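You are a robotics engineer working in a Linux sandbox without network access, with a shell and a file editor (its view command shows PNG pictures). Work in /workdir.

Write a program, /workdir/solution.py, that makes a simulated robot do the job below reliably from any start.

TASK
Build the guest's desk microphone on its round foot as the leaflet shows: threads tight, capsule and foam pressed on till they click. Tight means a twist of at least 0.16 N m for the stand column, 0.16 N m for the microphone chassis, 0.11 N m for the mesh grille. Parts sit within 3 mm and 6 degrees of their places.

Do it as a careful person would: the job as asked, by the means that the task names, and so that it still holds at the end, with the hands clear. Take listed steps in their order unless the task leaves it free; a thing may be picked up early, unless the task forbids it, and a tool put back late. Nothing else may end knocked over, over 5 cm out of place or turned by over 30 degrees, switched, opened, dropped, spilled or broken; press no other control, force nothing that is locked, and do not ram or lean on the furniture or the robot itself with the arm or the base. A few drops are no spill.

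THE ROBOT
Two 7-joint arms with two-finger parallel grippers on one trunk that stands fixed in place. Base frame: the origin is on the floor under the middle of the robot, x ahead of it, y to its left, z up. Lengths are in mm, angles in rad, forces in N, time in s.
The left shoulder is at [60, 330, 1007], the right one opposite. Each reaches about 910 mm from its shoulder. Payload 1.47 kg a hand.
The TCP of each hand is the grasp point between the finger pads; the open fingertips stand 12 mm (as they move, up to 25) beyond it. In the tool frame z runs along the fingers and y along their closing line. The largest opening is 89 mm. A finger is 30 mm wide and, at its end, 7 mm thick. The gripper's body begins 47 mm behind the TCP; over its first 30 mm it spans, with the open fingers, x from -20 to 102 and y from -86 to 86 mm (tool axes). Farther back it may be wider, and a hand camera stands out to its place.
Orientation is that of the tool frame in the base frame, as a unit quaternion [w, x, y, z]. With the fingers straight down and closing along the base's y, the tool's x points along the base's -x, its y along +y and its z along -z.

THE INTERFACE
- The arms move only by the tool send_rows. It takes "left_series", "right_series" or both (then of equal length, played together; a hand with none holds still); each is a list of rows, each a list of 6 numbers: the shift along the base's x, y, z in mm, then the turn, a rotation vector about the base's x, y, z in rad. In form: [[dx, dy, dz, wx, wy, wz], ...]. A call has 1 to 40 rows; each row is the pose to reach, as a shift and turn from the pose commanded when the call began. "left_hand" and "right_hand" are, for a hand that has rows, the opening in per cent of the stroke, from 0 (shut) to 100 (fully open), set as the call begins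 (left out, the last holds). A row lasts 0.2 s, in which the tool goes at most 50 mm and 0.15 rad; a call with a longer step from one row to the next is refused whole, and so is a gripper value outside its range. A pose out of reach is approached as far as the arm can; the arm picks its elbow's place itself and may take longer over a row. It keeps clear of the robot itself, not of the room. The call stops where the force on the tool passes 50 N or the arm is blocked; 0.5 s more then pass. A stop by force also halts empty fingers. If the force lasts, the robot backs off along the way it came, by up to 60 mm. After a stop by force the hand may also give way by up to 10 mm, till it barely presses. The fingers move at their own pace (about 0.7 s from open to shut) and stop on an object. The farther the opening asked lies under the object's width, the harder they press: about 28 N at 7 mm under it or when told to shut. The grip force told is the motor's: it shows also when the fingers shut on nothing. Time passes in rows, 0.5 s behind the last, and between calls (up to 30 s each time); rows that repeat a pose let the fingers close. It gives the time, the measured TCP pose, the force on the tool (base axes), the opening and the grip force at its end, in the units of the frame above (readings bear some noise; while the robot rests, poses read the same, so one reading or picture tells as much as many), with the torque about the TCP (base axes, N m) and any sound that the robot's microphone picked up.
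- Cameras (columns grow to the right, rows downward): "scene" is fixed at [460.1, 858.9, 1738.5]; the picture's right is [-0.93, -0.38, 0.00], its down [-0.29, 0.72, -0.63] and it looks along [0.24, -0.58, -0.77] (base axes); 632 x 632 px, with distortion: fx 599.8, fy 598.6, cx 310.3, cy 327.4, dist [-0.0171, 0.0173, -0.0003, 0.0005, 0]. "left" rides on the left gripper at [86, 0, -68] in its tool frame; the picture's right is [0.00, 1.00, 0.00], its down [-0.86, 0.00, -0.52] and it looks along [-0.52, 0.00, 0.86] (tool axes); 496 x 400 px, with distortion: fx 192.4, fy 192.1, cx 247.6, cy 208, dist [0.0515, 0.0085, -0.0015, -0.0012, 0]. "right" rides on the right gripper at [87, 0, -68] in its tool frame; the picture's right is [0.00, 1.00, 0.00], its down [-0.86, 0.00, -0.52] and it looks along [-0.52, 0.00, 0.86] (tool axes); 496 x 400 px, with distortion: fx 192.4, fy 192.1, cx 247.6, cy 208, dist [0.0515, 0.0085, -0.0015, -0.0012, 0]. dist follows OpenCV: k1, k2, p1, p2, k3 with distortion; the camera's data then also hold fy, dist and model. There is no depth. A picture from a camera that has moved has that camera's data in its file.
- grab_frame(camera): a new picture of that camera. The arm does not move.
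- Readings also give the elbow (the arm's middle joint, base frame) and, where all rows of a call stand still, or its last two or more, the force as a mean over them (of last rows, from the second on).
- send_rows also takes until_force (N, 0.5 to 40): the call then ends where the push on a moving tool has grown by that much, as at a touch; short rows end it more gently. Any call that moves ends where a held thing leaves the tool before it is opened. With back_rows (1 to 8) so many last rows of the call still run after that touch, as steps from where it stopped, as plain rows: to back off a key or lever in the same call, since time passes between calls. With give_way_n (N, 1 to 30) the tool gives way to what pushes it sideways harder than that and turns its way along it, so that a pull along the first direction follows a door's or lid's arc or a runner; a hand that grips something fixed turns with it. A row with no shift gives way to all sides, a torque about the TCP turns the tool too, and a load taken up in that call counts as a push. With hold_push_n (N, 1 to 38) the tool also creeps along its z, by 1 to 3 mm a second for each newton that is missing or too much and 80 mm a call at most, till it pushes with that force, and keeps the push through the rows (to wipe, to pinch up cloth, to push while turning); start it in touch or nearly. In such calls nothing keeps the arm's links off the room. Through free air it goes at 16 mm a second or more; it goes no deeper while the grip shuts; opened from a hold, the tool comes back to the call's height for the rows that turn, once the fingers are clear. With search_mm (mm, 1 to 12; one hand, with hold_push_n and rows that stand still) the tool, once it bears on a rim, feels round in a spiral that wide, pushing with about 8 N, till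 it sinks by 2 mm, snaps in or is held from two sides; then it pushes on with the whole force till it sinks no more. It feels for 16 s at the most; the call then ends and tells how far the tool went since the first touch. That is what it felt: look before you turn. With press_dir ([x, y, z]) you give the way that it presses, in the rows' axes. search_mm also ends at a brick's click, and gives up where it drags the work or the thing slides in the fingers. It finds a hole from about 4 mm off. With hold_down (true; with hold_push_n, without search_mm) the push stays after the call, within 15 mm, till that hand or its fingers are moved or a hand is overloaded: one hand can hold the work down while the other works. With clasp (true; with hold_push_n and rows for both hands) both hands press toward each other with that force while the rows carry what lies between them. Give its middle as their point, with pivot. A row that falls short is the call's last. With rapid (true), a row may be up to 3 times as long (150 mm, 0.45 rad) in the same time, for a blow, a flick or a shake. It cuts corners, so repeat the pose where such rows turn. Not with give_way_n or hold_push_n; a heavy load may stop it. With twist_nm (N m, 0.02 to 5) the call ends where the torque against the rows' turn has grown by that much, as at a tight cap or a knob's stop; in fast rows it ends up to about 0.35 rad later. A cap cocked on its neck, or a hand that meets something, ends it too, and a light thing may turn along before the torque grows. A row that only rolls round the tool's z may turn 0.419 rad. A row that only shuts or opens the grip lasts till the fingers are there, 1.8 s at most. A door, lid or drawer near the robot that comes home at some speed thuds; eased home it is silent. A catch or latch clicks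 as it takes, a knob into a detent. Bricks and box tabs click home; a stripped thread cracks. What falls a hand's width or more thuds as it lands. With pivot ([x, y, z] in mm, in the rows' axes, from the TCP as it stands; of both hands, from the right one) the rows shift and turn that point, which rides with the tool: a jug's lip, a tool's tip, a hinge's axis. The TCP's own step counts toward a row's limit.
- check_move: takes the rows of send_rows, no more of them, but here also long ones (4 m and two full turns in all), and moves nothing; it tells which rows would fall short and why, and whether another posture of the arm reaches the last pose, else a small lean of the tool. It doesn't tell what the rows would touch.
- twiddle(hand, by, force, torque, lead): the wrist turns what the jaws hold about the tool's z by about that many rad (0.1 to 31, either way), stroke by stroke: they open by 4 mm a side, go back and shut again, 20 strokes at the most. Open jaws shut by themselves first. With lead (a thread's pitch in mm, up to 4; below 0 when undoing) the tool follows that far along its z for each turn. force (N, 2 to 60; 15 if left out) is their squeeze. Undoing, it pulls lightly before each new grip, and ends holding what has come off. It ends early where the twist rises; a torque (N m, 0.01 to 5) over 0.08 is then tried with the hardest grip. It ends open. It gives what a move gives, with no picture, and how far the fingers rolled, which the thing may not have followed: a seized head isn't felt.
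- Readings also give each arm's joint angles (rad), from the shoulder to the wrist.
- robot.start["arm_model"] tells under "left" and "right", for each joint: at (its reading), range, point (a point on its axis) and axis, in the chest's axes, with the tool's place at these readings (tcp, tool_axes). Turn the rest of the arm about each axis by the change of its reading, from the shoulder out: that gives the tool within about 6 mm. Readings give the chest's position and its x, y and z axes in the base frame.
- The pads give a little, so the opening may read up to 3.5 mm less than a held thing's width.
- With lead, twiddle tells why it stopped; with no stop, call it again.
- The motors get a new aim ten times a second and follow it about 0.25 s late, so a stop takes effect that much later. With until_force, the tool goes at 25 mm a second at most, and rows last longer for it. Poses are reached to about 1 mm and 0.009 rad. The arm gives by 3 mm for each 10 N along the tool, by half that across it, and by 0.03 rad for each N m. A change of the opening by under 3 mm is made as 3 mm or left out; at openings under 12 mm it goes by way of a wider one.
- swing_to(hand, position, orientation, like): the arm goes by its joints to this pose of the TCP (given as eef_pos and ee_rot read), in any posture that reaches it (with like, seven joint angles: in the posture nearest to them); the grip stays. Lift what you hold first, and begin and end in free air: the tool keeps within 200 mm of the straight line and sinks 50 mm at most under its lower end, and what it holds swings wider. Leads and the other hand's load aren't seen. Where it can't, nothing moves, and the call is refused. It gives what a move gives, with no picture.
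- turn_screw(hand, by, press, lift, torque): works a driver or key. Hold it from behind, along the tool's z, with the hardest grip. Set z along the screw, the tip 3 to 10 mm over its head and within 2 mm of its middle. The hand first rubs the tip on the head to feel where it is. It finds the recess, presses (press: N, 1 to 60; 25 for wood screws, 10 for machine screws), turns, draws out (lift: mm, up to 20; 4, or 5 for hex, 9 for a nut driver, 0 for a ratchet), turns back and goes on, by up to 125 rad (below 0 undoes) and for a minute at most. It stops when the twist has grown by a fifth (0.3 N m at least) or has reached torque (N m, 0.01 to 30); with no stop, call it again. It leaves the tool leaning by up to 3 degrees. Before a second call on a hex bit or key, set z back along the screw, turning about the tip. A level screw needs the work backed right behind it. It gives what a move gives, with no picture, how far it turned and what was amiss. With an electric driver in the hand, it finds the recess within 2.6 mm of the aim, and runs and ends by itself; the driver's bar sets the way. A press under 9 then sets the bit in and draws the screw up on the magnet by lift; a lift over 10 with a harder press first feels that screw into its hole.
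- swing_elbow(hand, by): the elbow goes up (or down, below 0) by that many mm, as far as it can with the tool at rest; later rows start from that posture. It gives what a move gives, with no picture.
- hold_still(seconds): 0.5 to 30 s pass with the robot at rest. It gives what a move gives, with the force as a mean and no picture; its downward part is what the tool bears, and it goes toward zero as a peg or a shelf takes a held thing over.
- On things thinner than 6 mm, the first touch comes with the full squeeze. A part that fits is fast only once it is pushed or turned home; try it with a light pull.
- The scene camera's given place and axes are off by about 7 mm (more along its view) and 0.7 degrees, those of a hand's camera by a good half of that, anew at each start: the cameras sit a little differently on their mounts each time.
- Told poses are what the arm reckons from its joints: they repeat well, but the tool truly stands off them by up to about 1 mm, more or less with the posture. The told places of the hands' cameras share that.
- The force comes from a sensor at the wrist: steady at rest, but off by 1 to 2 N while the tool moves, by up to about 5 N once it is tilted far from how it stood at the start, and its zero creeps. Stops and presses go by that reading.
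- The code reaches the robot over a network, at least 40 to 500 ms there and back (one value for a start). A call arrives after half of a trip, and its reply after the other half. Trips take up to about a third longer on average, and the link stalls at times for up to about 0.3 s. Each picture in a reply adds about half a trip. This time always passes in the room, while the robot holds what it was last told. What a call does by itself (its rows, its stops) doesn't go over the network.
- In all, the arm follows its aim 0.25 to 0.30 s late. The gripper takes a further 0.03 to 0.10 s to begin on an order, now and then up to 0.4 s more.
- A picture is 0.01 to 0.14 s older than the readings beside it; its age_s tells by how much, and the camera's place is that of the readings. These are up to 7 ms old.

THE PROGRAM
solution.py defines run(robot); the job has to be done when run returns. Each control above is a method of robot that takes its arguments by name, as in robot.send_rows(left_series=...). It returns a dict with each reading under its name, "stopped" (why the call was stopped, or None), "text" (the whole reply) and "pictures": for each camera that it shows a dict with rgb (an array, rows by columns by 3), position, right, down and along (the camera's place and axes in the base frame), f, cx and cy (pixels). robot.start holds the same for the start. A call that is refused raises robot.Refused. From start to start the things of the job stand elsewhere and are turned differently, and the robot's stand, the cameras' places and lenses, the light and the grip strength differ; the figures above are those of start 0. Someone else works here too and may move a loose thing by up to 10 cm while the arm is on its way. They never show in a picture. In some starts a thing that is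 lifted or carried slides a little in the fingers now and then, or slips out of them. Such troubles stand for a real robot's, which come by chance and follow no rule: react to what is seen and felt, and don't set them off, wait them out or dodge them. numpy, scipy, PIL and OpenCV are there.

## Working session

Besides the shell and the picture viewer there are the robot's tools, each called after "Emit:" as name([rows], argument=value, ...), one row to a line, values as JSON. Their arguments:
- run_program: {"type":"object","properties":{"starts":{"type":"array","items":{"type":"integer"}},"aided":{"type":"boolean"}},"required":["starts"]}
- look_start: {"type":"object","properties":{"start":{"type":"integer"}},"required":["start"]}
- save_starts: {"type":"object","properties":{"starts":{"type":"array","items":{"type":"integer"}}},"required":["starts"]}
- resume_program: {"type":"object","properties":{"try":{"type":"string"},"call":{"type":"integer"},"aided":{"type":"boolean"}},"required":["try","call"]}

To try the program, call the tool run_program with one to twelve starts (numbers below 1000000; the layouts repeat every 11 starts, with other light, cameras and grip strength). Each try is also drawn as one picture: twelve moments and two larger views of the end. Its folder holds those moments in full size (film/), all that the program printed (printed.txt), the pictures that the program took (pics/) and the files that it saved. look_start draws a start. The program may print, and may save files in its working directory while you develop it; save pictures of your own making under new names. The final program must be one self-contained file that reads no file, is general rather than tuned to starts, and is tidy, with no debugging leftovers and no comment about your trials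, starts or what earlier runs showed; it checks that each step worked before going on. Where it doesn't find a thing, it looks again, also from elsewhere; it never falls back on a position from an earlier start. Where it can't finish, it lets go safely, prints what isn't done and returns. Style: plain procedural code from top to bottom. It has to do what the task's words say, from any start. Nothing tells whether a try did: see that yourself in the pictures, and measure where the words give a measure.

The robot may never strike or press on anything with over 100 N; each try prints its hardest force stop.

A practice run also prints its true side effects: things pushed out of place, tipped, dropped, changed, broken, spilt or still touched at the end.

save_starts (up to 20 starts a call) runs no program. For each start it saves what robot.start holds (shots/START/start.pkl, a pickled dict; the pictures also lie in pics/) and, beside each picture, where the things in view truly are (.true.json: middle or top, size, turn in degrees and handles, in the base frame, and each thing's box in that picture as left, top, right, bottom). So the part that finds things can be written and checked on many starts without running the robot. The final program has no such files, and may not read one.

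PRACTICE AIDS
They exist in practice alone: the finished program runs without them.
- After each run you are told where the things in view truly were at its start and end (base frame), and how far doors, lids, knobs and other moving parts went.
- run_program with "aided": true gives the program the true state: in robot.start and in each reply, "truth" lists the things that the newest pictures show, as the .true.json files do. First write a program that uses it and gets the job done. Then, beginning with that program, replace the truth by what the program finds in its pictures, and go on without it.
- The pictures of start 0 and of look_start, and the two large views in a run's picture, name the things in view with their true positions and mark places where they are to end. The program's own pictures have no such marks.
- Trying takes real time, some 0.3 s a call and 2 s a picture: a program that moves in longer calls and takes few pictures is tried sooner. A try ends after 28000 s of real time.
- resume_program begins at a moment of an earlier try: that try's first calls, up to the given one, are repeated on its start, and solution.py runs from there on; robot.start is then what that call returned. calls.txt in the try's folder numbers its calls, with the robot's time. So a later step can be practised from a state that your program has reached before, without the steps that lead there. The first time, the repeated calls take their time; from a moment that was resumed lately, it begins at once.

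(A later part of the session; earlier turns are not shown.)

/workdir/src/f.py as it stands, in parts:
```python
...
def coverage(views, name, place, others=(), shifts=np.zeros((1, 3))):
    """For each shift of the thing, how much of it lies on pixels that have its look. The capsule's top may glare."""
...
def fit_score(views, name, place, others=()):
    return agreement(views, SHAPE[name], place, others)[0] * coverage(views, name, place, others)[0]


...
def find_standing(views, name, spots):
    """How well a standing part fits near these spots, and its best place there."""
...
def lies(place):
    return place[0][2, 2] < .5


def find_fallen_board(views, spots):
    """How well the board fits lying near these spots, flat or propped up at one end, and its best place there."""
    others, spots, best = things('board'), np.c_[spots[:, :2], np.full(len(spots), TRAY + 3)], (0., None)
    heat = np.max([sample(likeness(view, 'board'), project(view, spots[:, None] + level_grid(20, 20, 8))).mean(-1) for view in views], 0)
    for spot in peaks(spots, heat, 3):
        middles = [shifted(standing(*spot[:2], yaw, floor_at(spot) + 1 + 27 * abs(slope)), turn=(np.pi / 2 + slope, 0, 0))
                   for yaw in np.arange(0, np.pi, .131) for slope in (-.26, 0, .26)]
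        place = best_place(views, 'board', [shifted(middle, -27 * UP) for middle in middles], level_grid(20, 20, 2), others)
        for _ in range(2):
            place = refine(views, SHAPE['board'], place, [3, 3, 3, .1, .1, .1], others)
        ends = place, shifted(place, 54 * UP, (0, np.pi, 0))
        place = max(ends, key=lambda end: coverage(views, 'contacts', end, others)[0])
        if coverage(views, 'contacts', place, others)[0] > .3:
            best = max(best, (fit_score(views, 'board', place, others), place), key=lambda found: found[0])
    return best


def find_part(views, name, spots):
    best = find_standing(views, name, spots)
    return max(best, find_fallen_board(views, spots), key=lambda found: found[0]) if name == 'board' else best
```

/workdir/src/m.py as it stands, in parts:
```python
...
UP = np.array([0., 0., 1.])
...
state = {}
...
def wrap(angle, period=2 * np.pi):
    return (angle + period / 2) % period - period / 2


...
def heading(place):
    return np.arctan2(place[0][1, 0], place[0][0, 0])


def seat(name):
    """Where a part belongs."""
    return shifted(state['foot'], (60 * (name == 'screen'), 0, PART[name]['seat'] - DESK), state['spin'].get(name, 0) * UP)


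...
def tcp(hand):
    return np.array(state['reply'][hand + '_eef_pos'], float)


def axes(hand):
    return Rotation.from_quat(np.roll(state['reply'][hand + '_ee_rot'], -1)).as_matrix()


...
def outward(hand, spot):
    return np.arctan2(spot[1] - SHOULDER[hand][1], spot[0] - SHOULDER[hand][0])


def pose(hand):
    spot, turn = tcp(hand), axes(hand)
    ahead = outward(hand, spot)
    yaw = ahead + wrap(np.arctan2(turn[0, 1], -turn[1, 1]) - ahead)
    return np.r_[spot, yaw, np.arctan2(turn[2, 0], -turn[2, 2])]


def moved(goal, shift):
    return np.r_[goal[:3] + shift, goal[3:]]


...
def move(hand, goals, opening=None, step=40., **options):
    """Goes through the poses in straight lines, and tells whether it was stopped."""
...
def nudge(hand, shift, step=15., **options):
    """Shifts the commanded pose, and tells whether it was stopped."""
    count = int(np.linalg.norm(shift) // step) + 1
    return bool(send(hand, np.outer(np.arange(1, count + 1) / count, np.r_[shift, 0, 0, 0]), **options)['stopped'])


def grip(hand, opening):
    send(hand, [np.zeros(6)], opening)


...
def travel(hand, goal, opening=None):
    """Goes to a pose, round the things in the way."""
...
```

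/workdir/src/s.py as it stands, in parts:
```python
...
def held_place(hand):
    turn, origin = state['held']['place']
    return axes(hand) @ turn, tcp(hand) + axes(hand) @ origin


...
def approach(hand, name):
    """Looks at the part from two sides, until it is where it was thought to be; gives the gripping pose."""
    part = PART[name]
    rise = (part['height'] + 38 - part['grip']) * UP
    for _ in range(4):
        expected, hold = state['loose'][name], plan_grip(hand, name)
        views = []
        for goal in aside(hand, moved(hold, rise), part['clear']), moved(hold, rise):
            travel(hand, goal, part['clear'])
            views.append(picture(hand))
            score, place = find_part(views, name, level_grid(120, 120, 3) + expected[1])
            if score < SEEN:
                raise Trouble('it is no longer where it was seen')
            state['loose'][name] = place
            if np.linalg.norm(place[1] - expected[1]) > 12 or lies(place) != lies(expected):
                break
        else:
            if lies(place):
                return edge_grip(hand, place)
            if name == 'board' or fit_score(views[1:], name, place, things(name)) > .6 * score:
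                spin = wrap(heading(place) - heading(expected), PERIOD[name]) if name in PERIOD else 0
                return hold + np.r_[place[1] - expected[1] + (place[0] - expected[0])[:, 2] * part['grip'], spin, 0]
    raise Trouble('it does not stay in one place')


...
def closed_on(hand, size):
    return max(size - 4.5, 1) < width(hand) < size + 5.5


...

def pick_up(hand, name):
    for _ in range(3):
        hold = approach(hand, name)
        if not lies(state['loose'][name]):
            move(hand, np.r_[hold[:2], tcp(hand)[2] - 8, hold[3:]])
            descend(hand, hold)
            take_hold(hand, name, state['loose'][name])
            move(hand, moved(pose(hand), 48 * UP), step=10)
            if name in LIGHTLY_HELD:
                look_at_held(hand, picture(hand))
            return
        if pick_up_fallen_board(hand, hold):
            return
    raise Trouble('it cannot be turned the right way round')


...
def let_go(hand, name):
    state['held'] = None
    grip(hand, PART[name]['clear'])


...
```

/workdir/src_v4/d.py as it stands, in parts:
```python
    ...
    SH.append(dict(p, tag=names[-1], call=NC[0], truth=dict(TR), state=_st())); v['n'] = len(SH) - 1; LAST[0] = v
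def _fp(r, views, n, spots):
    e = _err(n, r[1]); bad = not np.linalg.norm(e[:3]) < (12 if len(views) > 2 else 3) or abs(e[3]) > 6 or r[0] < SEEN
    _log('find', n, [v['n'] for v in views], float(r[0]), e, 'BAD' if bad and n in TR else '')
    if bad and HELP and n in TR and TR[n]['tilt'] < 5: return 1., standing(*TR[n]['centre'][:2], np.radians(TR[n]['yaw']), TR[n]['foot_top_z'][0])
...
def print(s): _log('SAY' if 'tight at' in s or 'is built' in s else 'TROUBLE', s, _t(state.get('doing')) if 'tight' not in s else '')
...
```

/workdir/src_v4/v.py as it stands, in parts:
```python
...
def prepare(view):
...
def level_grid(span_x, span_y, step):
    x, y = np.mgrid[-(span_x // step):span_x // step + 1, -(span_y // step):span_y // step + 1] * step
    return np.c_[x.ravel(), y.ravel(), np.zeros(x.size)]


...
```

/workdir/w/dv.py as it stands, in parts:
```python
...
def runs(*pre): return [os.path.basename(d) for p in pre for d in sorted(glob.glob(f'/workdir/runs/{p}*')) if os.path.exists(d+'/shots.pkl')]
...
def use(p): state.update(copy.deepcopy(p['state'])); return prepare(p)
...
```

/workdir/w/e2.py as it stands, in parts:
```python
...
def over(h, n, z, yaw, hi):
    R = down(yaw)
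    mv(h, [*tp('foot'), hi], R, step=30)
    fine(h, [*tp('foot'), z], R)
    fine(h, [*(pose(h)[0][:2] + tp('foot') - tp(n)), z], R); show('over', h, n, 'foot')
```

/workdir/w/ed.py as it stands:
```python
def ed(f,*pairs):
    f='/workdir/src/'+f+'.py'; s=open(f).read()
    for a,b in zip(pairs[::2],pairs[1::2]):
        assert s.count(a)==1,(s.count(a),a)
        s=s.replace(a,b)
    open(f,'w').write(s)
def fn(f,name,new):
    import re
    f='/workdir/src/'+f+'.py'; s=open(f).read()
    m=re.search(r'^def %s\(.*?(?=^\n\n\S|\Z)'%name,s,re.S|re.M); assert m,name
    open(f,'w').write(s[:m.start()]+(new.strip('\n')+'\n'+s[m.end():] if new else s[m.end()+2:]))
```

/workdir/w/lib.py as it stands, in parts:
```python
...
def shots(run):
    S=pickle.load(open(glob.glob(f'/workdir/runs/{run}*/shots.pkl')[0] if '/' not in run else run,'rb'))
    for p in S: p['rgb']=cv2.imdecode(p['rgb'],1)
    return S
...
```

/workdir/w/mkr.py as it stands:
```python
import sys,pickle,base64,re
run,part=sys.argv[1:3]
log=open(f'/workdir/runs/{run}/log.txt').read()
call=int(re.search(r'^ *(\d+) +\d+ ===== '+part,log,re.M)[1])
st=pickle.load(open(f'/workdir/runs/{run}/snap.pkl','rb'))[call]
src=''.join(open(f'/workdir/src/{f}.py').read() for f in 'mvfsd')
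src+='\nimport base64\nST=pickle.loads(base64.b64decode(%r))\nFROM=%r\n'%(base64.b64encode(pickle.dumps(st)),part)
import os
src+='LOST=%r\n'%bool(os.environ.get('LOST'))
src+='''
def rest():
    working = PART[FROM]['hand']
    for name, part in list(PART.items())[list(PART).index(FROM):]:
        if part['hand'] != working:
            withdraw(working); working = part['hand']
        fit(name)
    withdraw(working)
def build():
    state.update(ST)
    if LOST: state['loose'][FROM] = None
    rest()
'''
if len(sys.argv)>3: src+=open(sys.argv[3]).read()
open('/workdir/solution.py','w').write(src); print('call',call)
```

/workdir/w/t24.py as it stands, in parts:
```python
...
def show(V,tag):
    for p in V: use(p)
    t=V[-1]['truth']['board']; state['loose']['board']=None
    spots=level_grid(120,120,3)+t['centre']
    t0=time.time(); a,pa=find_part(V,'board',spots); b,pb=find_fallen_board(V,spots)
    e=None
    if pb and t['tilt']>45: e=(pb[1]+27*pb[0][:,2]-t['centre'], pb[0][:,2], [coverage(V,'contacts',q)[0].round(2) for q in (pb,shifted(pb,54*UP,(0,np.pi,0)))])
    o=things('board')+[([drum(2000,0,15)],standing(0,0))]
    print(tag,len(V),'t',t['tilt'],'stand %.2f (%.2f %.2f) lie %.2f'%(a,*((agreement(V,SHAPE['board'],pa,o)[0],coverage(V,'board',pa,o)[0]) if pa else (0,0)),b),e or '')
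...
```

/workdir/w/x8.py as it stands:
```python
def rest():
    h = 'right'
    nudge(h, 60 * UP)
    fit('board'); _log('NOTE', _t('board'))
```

View /workdir/w/a.png

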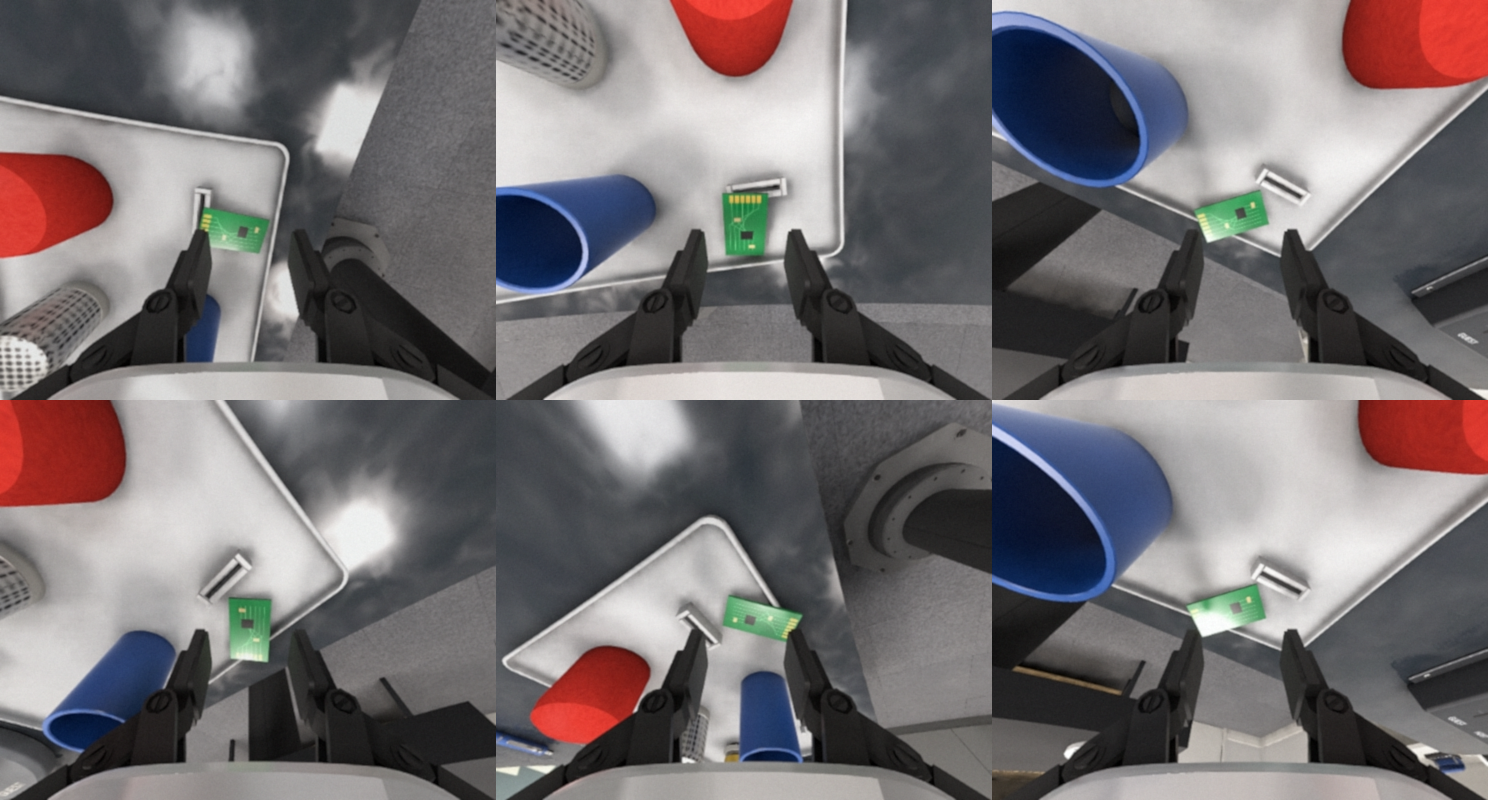

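```bash
cd /workdir; awk '($1>=17 && $1<=25) || ($1>=114 && $1<=121)' runs/028_start52/log.txt | cut -c1-220; cat w/t23.py | head -40
```

```text
  17   511    . pick_up/pick_up_fallen_board/move r 1 [ 537.8 -330.6  801.8] F [ 0.5 -0.6 -1.4] 0.01 w 42.9 q [ 0.9  0.3 -0.6] <board -38 -373 z754 y-92 t105>  
  18   520    . pick_up/pick_up_fallen_board/move r 18 [ 537.7 -330.4  780.3] F [ 0.6 -0.6 -1.2] 0.01 w 42.9 q [ 1.   0.3 -0.7] <board -38 -373 z754 y-92 t105>  ['stopped in row 17 (right hand): the forc']
  19   524    . pick_up/pick_up_fallen_board/grip r 1 [ 537.6 -331.   781.6] F [-0.9 -2.2  1.7] 0.03 w 30.7 q [ 1.   0.3 -0.7] <board -38 -375 z754 y-92 t105>  
  20   525    . pick_up/pick_up_fallen_board/move r 3 [ 537.2 -329.6  804.4] F [ 0.8 -0.7 -1.6] 0.0 w 30.7 q [ 0.9  0.4 -0.6] <board -39 -374 z777 y-92 t104>  
  21   526    . pick_up/pick_up_fallen_board/move r 19 [ 537.4 -329.8  805. ] F [ 0.6 -1.  -1.4] -0.01 w 30.7 q [ 0.3  0.7 -2.7] <board -56 -369 z781 y51 t89>  
  22   531    . pick_up/pick_up_fallen_board/nudge r 23 [ 538.1 -328.8  786.1] F [ 0.3 -0.4 -0.5] -0.01 w 30.7 q [ 0.4  0.7 -2.7] <board -55 -369 z762 y51 t89>  ['stopped in row 12 (right hand): the forc']
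  23   534    . pick_up_fallen_board/let_go/grip r 1 [ 538.1 -328.7  786. ] F [ 0.2 -0.5 -0.7] -0.02 w 49.9 q [ 0.4  0.7 -2.7] <board -55 -368 z754 y52 t97>  
  24   535    . pick_up/pick_up_fallen_board/nudge r 3 [ 537.8 -329.5  815.4] F [ 0.4 -0.8 -0.5] -0.03 w 49.9 q [ 0.3  0.7 -2.7] <board -55 -368 z754 y52 t97>  
  25   536    . approach/travel/move r 14 [ 539.3 -329.2  819.8] F [ 0.4 -0.5 -0.7] -0.02 w 49.9 q [ 0.5  0.8 -1. ] <board -55 -368 z754 y52 t97>  
 114   782 find board [41, 42] 0.36 [-0.  -3.1  0.1 -0.4] BAD
 115   782    . pick_up/pick_up_fallen_board/move r 1 [ 541.8 -332.9  801.4] F [ 0.6 -0.6 -0.7] -0.02 w 42.9 q [0.9 1.1 0.1] <board -55 -368 z754 y52 t97>  
 116   792    . pick_up/pick_up_fallen_board/move r 17 [ 542.4 -332.8  784.4] F [ 0.8 -1.   0.2] -0.01 w 42.9 q [0.9 1.1 0.1] <board -55 -368 z754 y52 t97>  ['stopped in row 13 (right hand): the forc']
 117   796    . pick_up/pick_up_fallen_board/grip r 1 [ 542.3 -333.2  784.5] F [0.8 0.4 1.6] -0.03 w 0.0 q [0.9 1.1 0.1] <board -55 -368 z754 y51 t99>  
 118   798    . pick_up/pick_up_fallen_board/move r 3 [ 541.2 -332.5  806.2] F [ 0.1 -0.6 -0.5] -0.02 w 0.0 q [0.8 1.1 0.1] <board -55 -368 z754 y52 t97>  
 119   799    . move/let_go/grip r 1 [ 541.2 -332.6  806. ] F [ 0.2 -0.8 -0.5] -0.03 w 49.7 q [0.8 1.1 0.1] <board -55 -368 z754 y52 t97>  
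 119   800 TROUBLE The board: it slipped out of the fingers. <board -55 -368 z754 y52 t97>
 120   800    . fit/free_hand/nudge r 5 [ 541.6 -333.1  865.9] F [ 0.4 -0.9 -0.6] -0.02 w 49.7 q [0.7 1.2 0.1] <board -55 -368 z754 y52 t97>  
 121   802    . withdraw/travel/move r 6 [ 429.8 -329.9 1000.2] F [ 0.4 -0.6 -1.1] 0.0 w 49.7 q [ 0.6  1.2 -0.5] <board -55 -368 z754 y52 t97>  
from dv import *
S=shots('027_start52'); ims=[]
for k in 42,43,48,49,50,51:
    p=S[k]; use(p); c=project(p,np.array([S[48]['truth']['board']['centre']]))[0]
    print(k,p['tag'],p['truth']['board'] if k==48 else '')
    ims.append(draw(p,[([drum(.5,0,1)],standing(*S[48]['truth']['board']['centre'][:2],0,762))],60,3.5,c=c))
sheet(ims,3)
```

```bash
cd /workdir; cat w/ed.py; cat > w/e1.py <<'E'
from ed import *
ed('f',"""def find_fallen_board(views, spots):
    \"\"\"How well the board fits lying near these spots, flat or propped up at one end, and its best place there.\"\"\"
""","""def find_fallen_board(views, spots, way=np.zeros(3)):
    \"\"\"How well the board fits lying near these spots, flat or propped up at one end, and its best place there.

    Where its contacts do not show, its upper end is taken to point this way.\"\"\"
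""","""        place = max(ends, key=lambda end: coverage(views, 'contacts', end, others)[0])
        if coverage(views, 'contacts', place, others)[0] > .3:
            best = max(best, (fit_score(views, 'board', place, others), place), key=lambda found: found[0])
""","""        place = max(ends, key=lambda end: coverage(views, 'contacts', end, others)[0] + .1 * end[0][:, 2] @ way)
        best = max(best, (fit_score(views, 'board', place, others), place), key=lambda found: found[0])
""")
fn('f','find_part','''def find_part(views, name, spots, expected=None):
    """How well a part fits near these spots, and its best place there. The thin board may have fallen over."""
    if expected:
        return find_fallen_board(views, spots, expected[0][:, 2]) if lies(expected) else find_standing(views, name, spots)
    best = find_standing(views, name, spots)
    return max(best, find_fallen_board(views, spots), key=lambda found: found[0]) if name == 'board' else best
''')
ed('s',"find_part(views, name, level_grid(120, 120, 3) + expected[1])","find_part(views, name, level_grid(120, 120, 3) + expected[1], expected)",
" > 12 or lies(place) != lies(expected):"," > 12:")
fn('s','pick_up_fallen_board','''def free_spot(hand):
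    """The spot on the hand's tray that is farthest from all parts."""
    turn, origin = state['trays'][hand]
    taken = np.array([place[1] for place in state['loose'].values() if place])
    return max(level_grid(100, 50, 10) @ turn.T + origin, key=lambda spot: np.linalg.norm(taken - spot, axis=1).min())


def pick_up_fallen_board(hand, hold):
    """Takes the board by its edges and swings the hand level, so that the contacts point down; tells whether it did.

    A board that lies badly for the fingers or the wrist is only shifted or turned round."""
    (turn, origin), room = state['loose']['board'], (free_spot(hand) - hold[:3]) * [1, 1, 0]
    move(hand, moved(hold, 25 * UP), 43)
    move(hand, hold, step=1.5, until_force=3)
    grip(hand, 0)
    if not closed_on(hand, 31):
        nudge(hand, -12 * UP, 1.5, until_force=3)
        nudge(hand, 30 * room / np.linalg.norm(room), 3, until_force=12)
        nudge(hand, 30 * UP)
        return False
    place = np.round(axes(hand).T @ turn), ((origin - tcp(hand)) @ axes(hand) * [1, 0, 1]).clip(None, [50, 0, 23])
    state['loose']['board'], state['held'] = None, dict(name='board', hand=hand, size=31, source=pose(hand), place=place, bias=None)
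    move(hand, moved(hold, 30 * UP), step=10)
    if place[0][0, 2] < 0:
        travel(hand, np.r_[tcp(hand) + room, hold[3] - 2.5 * np.sign(hold[3] - outward(hand, hold)), 0])
        nudge(hand, -45 * UP, 2, until_force=3)
        state['loose']['board'] = held_place(hand)
        let_go(hand, 'board')
        nudge(hand, 30 * UP)
        return False
    before = np.r_[seat('board')[1][:2] - [30, 0], 1000, wrap(heading(seat('board')) + np.pi / 2, np.pi), 0]
    travel(hand, before)
    move(hand, before + [0, 0, 0, 0, np.pi / 2])
    return True
''')
ed('s',"""def pick_up(hand, name):
    for _ in range(3):""","""def pick_up(hand, name):
    for _ in range(4):""","'it cannot be turned the right way round'","'it cannot be taken as it lies'")
ed('d',"def _fp(r, views, n, spots):","def _fp(r, views, n, spots, *a):")
E
cd w; python3 e1.py; cat t24.py
```

```text
def ed(f,*pairs):
    f='/workdir/src/'+f+'.py'; s=open(f).read()
    for a,b in zip(pairs[::2],pairs[1::2]):
        assert s.count(a)==1,(s.count(a),a)
        s=s.replace(a,b)
    open(f,'w').write(s)
def fn(f,name,new):
    import re
    f='/workdir/src/'+f+'.py'; s=open(f).read()
    m=re.search(r'^def %s\(.*?(?=^\n\n\S|\Z)'%name,s,re.S|re.M); assert m,name
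    open(f,'w').write(s[:m.start()]+(new.strip('\n')+'\n'+s[m.end():] if new else s[m.end()+2:]))
from dv import *
def show(V,tag):
    for p in V: use(p)
    t=V[-1]['truth']['board']; state['loose']['board']=None
    spots=level_grid(120,120,3)+t['centre']
    t0=time.time(); a,pa=find_part(V,'board',spots); b,pb=find_fallen_board(V,spots)
    e=None
    if pb and t['tilt']>45: e=(pb[1]+27*pb[0][:,2]-t['centre'], pb[0][:,2], [coverage(V,'contacts',q)[0].round(2) for q in (pb,shifted(pb,54*UP,(0,np.pi,0)))])
    o=things('board')+[([drum(2000,0,15)],standing(0,0))]
    print(tag,len(V),'t',t['tilt'],'stand %.2f (%.2f %.2f) lie %.2f'%(a,*((agreement(V,SHAPE['board'],pa,o)[0],coverage(V,'board',pa,o)[0]) if pa else (0,0)),b),e or '')
S=shots('027_start52')
for k in [44,45,46,47],[48],[48,49],[50],[50,51],[68,69,70,71]: show([S[i] for i in k],'52')
for r in runs('027'):
    S=shots(r); show(S[4:8],r[-2:])
    V=[p for p in S if p['tag']=='approach' and p['state'].get('doing')=='board'][:2]
    if V: show(V[:1],r[-2:]); show(V,r[-2:])
```

```bash
cd /workdir/w; cat > t24.py <<'E'
from dv import *
for r in runs('027','024','025','026'):
    S=shots(r); V=S[4:8]
    if len(V)<4 or V[0]['tag']!='overview' or V[0]['hand']!='right': continue
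    for p in V: prepare(p)
    q=[p for p in S if p['tag']=='approach'][0]; use(q)
    state['loose']['board']=None; state['loose']['grille']=None; state['loose']['chassis']=None
    turn,origin=state['trays']['right']; spots=level_grid(156,106,4)@turn.T+origin
    a,pa=find_standing(V,'board',spots); b,pb=find_fallen_board(V,spots)
    print(r,'stand %.2f lie %.2f'%(a,b))
E
python3 t24.py; cd ..; LOST=1 python3 w/mkr.py 027_start52 board w/x8.py
```

```text
027_start45 stand 0.17 lie 0.03
027_start46 stand 0.20 lie 0.03
027_start48 stand 0.32 lie 0.06
027_start49 stand 0.27 lie 0.04
027_start51 stand 0.24 lie 0.03
027_start52 stand 0.13 lie 0.03
027_start53 stand 0.10 lie 0.03
027_start54 stand 0.21 lie 0.03
027_start55 stand 0.10 lie 0.03
027_start58 stand 0.18 lie 0.03
024_start45 stand 0.16 lie 0.03
024_start46 stand 0.19 lie 0.03
024_start47 stand 0.18 lie 0.02
024_start48 stand 0.27 lie 0.05
024_start49 stand 0.28 lie 0.04
024_start50 stand 0.14 lie 0.03
call 278
```

Emit:
resume_program(try="027_start52", call=287, aided=true)

```text
start 52: the program ran to its end; ended at 1012 s after 372 calls; force stops 0; side effects: none; picture: runs/029_start52/film.png
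truly, at the start (base frame, mm): damper ring middle [570.0, 240.0, 759.0], turned -95.0 degrees; logo cube middle [589.0, 449.0, 772.0], turned -95.0 degrees; shock mount middle [680.0, 400.0, 775.0], turned -95.0 degrees; preamp board middle [576.0, -337.0, 781.0], turned -85.0 degrees; body sleeve middle [565.0, -238.0, 786.0], turned -85.0 degrees; pop screen middle [684.0, 222.0, 868.0], turned -95.0 degrees; stand column middle [579.0, 344.0, 795.0], turned -95.0 degrees; microphone chassis middle [556.0, -138.0, 798.0], turned -85.0 degrees; microphone capsule middle [656.0, -129.0, 769.0], turned -85.0 degrees; mesh grille middle [665.0, -229.0, 779.0], turned -85.0 degrees; foam windscreen middle [674.0, -328.0, 781.0], turned -85.0 degrees; microphone parts tray middle [615.0, -233.0, 758.0], turned -85.0 degrees; round stand foot middle [670.0, 50.0, 772.0], turned -90.0 degrees; host boom swivel middle [814.0, -137.0, 847.0], turned to -0.0 degrees (shut 0.0, open 40.0)
truly, at the end (base frame, mm): damper ring middle [590.0, 46.0, 775.0], turned -33.0 degrees; logo cube middle [590.0, 44.0, 798.0], turned -90.0 degrees; shock mount middle [589.0, 45.0, 863.0], turned -91.0 degrees; body sleeve middle [568.0, -238.0, 786.0], turned -84.0 degrees; pop screen middle [684.0, 223.0, 868.0], turned -95.0 degrees; stand column middle [589.0, 45.0, 821.0], turned -138.0 degrees; microphone chassis middle [589.0, 45.0, 894.0], turned -91.0 degrees; microphone capsule middle [657.0, -128.0, 769.0], turned -84.0 degrees; mesh grille middle [667.0, -228.0, 779.0], turned -84.0 degrees; foam windscreen middle [677.0, -327.0, 781.0], turned -84.0 degrees; stand parts tray middle [635.0, 344.0, 762.0], turned -95.0 degrees; microphone parts tray middle [617.0, -233.0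, 758.0], turned -84.0 degrees; guest fader middle [640.0, -585.0, 788.0], slid to 60.0 (shut 0.0, open 60.0); round stand foot middle [589.0, 45.0, 772.0], turned -92.0 degrees; guest mute button middle [672.0, -585.0, 783.0], slid to -0.0 (shut 0.0, open 2.0); guest boom swivel middle [804.0, 221.0, 847.0], turned to -0.0 degrees (shut 0.0, open 40.0)
truly, parts that move: host boom swivel turns from 0 (shut) to 40 (open) degrees: -0 at the start, -0 to -0 on the way, -0 at the end; guest mute button slides from 0 (shut) to 2 (open) mm: -0 at the start, -0 to -0 on the way, -0 at the end; guest boom swivel turns from 0 (shut) to 40 (open) degrees: -0 at the start, -0 to -0 on the way, -0 at the end; guest gain knob turns from 0 (shut) to 270 (open) degrees: 135 at the start, 135 to 135 on the way, 135 at the end; guest fader slides from 0 (shut) to 60 (open) mm: 60 at the start, 60 to 60 on the way, 60 at the end; host fader slides from 0 (shut) to 60 (open) mm: 60 at the start, 60 to 60 on the way, 60 at the end
```

```bash
cd /workdir; awk '$1>=13 && $1<=60' runs/029_start52/log.txt | grep -v "find [fscg]" | grep -v overview| cut -c1-230; grep -E "TROUBLE|NOTE" runs/029_start52/log.txt
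```

```text
  13   487    . approach/travel/move r 12 [ 530.6 -329.1  813.5] F [ 0.3 -0.2 -1. ] -0.02 w 49.9 q [0.8 0.8 0.9] <board -38 -373 z754 y-92 t105>  
  14   504 find board [4] 0.45 [-0.5 -2.3 -1.2  1.9] 
  15   504    . approach/travel/move r 10 [ 531.3 -328.9  804.5] F [ 0.3 -0.2 -1.5] 0.0 w 49.9 q [ 0.8  0.3 -0.6] <board -38 -373 z754 y-92 t105>  
  16   508 find board [4, 5] 0.53 [-0.8 -2.8  0.4  0.6] 
  17   508    . pick_up/pick_up_fallen_board/move r 1 [ 538.2 -330.6  800.8] F [ 0.7 -0.7 -1.3] 0.01 w 42.9 q [ 0.9  0.3 -0.6] <board -38 -373 z754 y-92 t105>  
  18   514    . pick_up/pick_up_fallen_board/move r 17 [ 537.7 -331.1  780.6] F [ 1.  -0.7 -1. ] 0.01 w 42.9 q [ 1.   0.3 -0.7] <board -38 -373 z754 y-92 t105>  ['stopped in row 17 (right hand): the forc']
  19   518    . pick_up/pick_up_fallen_board/grip r 1 [ 537.6 -330.9  781.6] F [ 1.  -2.   1.5] 0.02 w 31.2 q [ 1.   0.3 -0.7] <board -38 -375 z754 y-92 t104>  
  20   519    . pick_up/pick_up_fallen_board/move r 3 [ 537.4 -330.1  805.1] F [ 0.5 -0.6 -1.3] 0.0 w 31.2 q [ 0.8  0.4 -0.6] <board -39 -374 z777 y-91 t104>  
  21   520    . pick_up_fallen_board/travel/move r 27 [ 560.3 -141.9  805.3] F [ 0.4 -0.4 -0.8] -0.01 w 31.2 q [ 0.5  0.8 -2.4] <board -34 -182 z781 y51 t88>  
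  22   527    . pick_up/pick_up_fallen_board/nudge r 23 [ 560.  -141.7  785.2] F [ 0.4 -0.7 -0.5] -0.01 w 31.2 q [ 0.5  0.8 -2.4] <board -34 -181 z761 y51 t88>  ['stopped in row 12 (right hand): the forc']
  23   530    . pick_up_fallen_board/let_go/grip r 1 [ 560.  -141.7  785.1] F [ 0.3 -0.6 -0.6] -0.02 w 49.9 q [ 0.5  0.8 -2.4] <board -34 -181 z754 y51 t73>  
  24   531    . pick_up/pick_up_fallen_board/nudge r 3 [ 559.2 -142.2  815.4] F [ 0.4 -0.8 -0.8] -0.02 w 49.9 q [ 0.5  0.8 -2.4] <board -34 -181 z754 y51 t73>  
  25   532    . approach/travel/move r 14 [ 561.7 -142.2  817.6] F [ 0.  -0.6 -0.7] -0.02 w 49.9 q [ 0.8  1.  -0.8] <board -34 -181 z754 y51 t73>  
  26   536 find board [6] 0.54 [ 0.1 -2.4  0.2 -1.1] 
  27   536    . approach/travel/move r 11 [ 561.  -143.   808.5] F [ 0.6 -0.4 -0.8] 0.0 w 49.9 q [1.  1.1 0.4] <board -34 -181 z754 y51 t73>  
  28   541 find board [6, 7] 0.56 [-0.  -2.4  0.3 -0.4] 
  29   541    . pick_up/pick_up_fallen_board/move r 3 [ 557.9 -140.6  807.7] F [ 0.4 -0.5 -0.9] -0.01 w 43.2 q [1.  0.8 0.5] <board -34 -181 z754 y51 t73>  
  30   546    . pick_up/pick_up_fallen_board/move r 18 [ 557.1 -140.   781.2] F [ 0.  -0.3 -1.4] -0.01 w 43.2 q [1.  0.8 0.5] <board -34 -181 z754 y51 t73>  
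  31   550    . pick_up/pick_up_fallen_board/grip r 1 [ 557.2 -139.7  781.7] F [0.7 0.2 0.1] 0.0 w 30.7 q [1.  0.8 0.5] <board -35 -181 z754 y50 t74>  
  32   552    . pick_up/pick_up_fallen_board/move r 4 [ 556.5 -140.6  810.9] F [ 0.  -0.3 -1.3] -0.01 w 30.7 q [1.  0.8 0.5] <board -35 -182 z783 y50 t74>  
  33   553    . pick_up_fallen_board/travel/move r 16 [559.8  43.6 999.8] F [ 0.3 -0.9 -1.1] -0.01 w 30.7 q [0.8 1.6 0.3] <board -38 0 z982 y89 t90>  
  34   557    . pick_up/pick_up_fallen_board/move r 12 [ 559.8   43.  1001.3] F [ 2.5 -2.8 -2.9] 0.4 w 30.7 q [ 1.  -0.1  0.7] <board -12 -1 z965 y89 t0>  
  35   560    . bring_over/travel/move r 1 [573.4  43.8 988.1] F [ 2.7 -2.4 -3.3] 0.32 w 30.7 q [ 1.  -0.1  0.7] <board 1 0 z952 y88 t0>  
  36   561 held 8 [-34.6   0.   16.9] [ 0.3 -1.5  1.5  1.2]
  36   561 work [8] [592.9  48.2 750. ] [ 3.9  3.2  0.  -0.1]
  37   561    . fit_part/bring_over/move r 1 [575.5  48.7 988.8] F [ 2.8 -2.4 -3.3] 0.32 w 30.7 q [ 1.  -0.1  0.7] <board 4 5 z953 y88 t0>  
  38   562 held 9 [-34.6   0.   16.9] [-0.6 -1.6  1.2  1.1]
  38   562 work [9] [592.7  48.  750. ] [ 3.7  3.   0.  -0.1]
  39   562    . fit_part/bring_over/move r 1 [576.1  48.1 988.4] F [ 2.5 -2.6 -3.1] 0.35 w 30.7 q [ 1.  -0.1  0.7] <board 4 4 z952 y89 t1>  
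  40   564    . fit_part/lower/move r 3 [576.1  48.1 975.9] F [ 2.4 -2.8 -3.2] 0.38 w 30.7 q [ 1.  -0.1  0.7] <board 4 4 z940 y89 t0>  
  41   565    . fit_part/lower/nudge r 8 [575.7  48.3 973.7] F [ 2.9 -2.3 -2.6] 0.36 w 30.7 q [ 1.  -0.1  0.7] <board 4 4 z938 y89 t0>  ['stopped in row 3 (right hand): the force']
  42   566 held 10 [-34.6   0.   16.9] [-0.4 -0.8  1.1  0.8]
  43   566    . fit_part/lower/nudge r 1 [575.9  48.  979. ] F [ 2.5 -2.8 -3.1] 0.39 w 30.7 q [ 1.  -0.1  0.7] <board 4 4 z943 y89 t0>  
  44   567    . fit_part/lower/nudge r 9 [575.3  48.  973.7] F [ 2.6 -2.3 -2.2] 0.37 w 30.7 q [ 1.  -0.1  0.7] <board 3 4 z938 y89 t0>  ['stopped in row 4 (right hand): the force']
  45   568 held 11 [-34.6   0.   16.9] [ 0.2 -1.1  1.1  0.6]
  46   568    . fit_part/lower/nudge r 1 [575.6  47.7 978.9] F [ 2.5 -2.8 -3.2] 0.38 w 30.7 q [ 1.  -0.1  0.7] <board 4 4 z943 y89 t0>  
  47   570    . lower/settle/nudge r 1 [576.4  48.5 978.8] F [ 3.  -2.8 -3. ] 0.37 w 30.7 q [ 1.  -0.1  0.7] <board 5 5 z943 y89 t0>  
  48   570    . lower/settle/nudge r 1 [576.3  48.7 978.8] F [ 2.8 -2.8 -3. ] 0.38 w 30.7 q [ 1.  -0.1  0.7] <board 5 5 z943 y89 t0>  
  49   571    . lower/settle/nudge r 1 [576.3  48.7 978.8] F [ 3.  -2.8 -3. ] 0.38 w 30.7 q [ 1.  -0.1  0.7] <board 5 5 z943 y89 t0>  
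  50   572    . fit_part/lower/nudge r 9 [576.4  48.4 973.5] F [ 2.7 -2.4 -2. ] 0.37 w 30.7 q [ 1.  -0.1  0.7] <board 4 5 z938 y89 t0>  ['stopped in row 4 (right hand): the force']
  51   574    . fit_part/lower/nudge r 1 [576.5  48.2 978.1] F [ 2.4 -2.7 -3.2] 0.37 w 30.7 q [ 1.  -0.1  0.7] <board 4 4 z942 y89 t0>  
  52   574    . lower/settle/nudge r 1 [576.5  48.3 978.2] F [ 2.5 -2.6 -3.2] 0.37 w 30.7 q [ 1.  -0.1  0.7] <board 4 4 z942 y89 t0>  
  53   575    . lower/settle/nudge r 1 [577.3  48.4 978.2] F [ 2.7 -2.8 -2.8] 0.37 w 30.7 q [ 1.  -0.1  0.7] <board 5 5 z942 y89 t0>  
  54   576    . lower/settle/nudge r 1 [576.9  49.4 978.1] F [ 2.6 -2.6 -2.9] 0.35 w 30.7 q [ 1.  -0.1  0.7] <board 5 6 z942 y89 t0>  
  55   577    . fit_part/lower/nudge r 9 [576.5  49.4 973.7] F [ 2.8 -2.2 -2.3] 0.35 w 30.7 q [ 1.  -0.1  0.7] <board 5 5 z938 y89 t0>  ['stopped in row 4 (right hand): the force']
  56   578    . fit_part/lower/nudge r 1 [576.6  49.1 978.5] F [ 2.8 -2.8 -3.1] 0.38 w 30.7 q [ 1.  -0.1  0.7] <board 5 5 z942 y89 t0>  
  57   579    . lower/settle/nudge r 1 [575.6  48.9 978.6] F [ 2.7 -2.5 -3.2] 0.35 w 30.7 q [ 1.  -0.1  0.7] <board 4 5 z943 y89 t0>  
  58   580    . fit_part/lower/nudge r 9 [575.1  49.  973.9] F [ 2.7 -2.3 -2. ] 0.39 w 30.7 q [ 1.  -0.1  0.7] <board 3 5 z938 y89 t0>  ['stopped in row 4 (right hand): the force']
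  59   582    . fit_part/lower/nudge r 1 [575.7  48.8 979.4] F [ 2.6 -2.6 -3. ] 0.36 w 30.7 q [ 1.  -0.1  0.7] <board 4 5 z943 y89 t0>  
  60   582    . lower/settle/nudge r 1 [575.7  48.8 979.1] F [ 2.7 -2.6 -3. ] 0.36 w 30.7 q [ 1.  -0.1  0.7] <board 4 5 z943 y89 t0>  
 112   635 TROUBLE The board: it does not go into its place. <board 6 3 z942 y89 t0>
 214   776 TROUBLE The board: it does not go into its place. <board 5 2 z943 y89 t0>
 316   917 TROUBLE The board: it does not go into its place. <board 5 3 z942 y89 t1>
 360   998 TROUBLE The board: it is not seen in its seat. <board 0 1 z876 y89 t1>
 368  1006 NOTE <board 0 1 z876 y89 t1>
```

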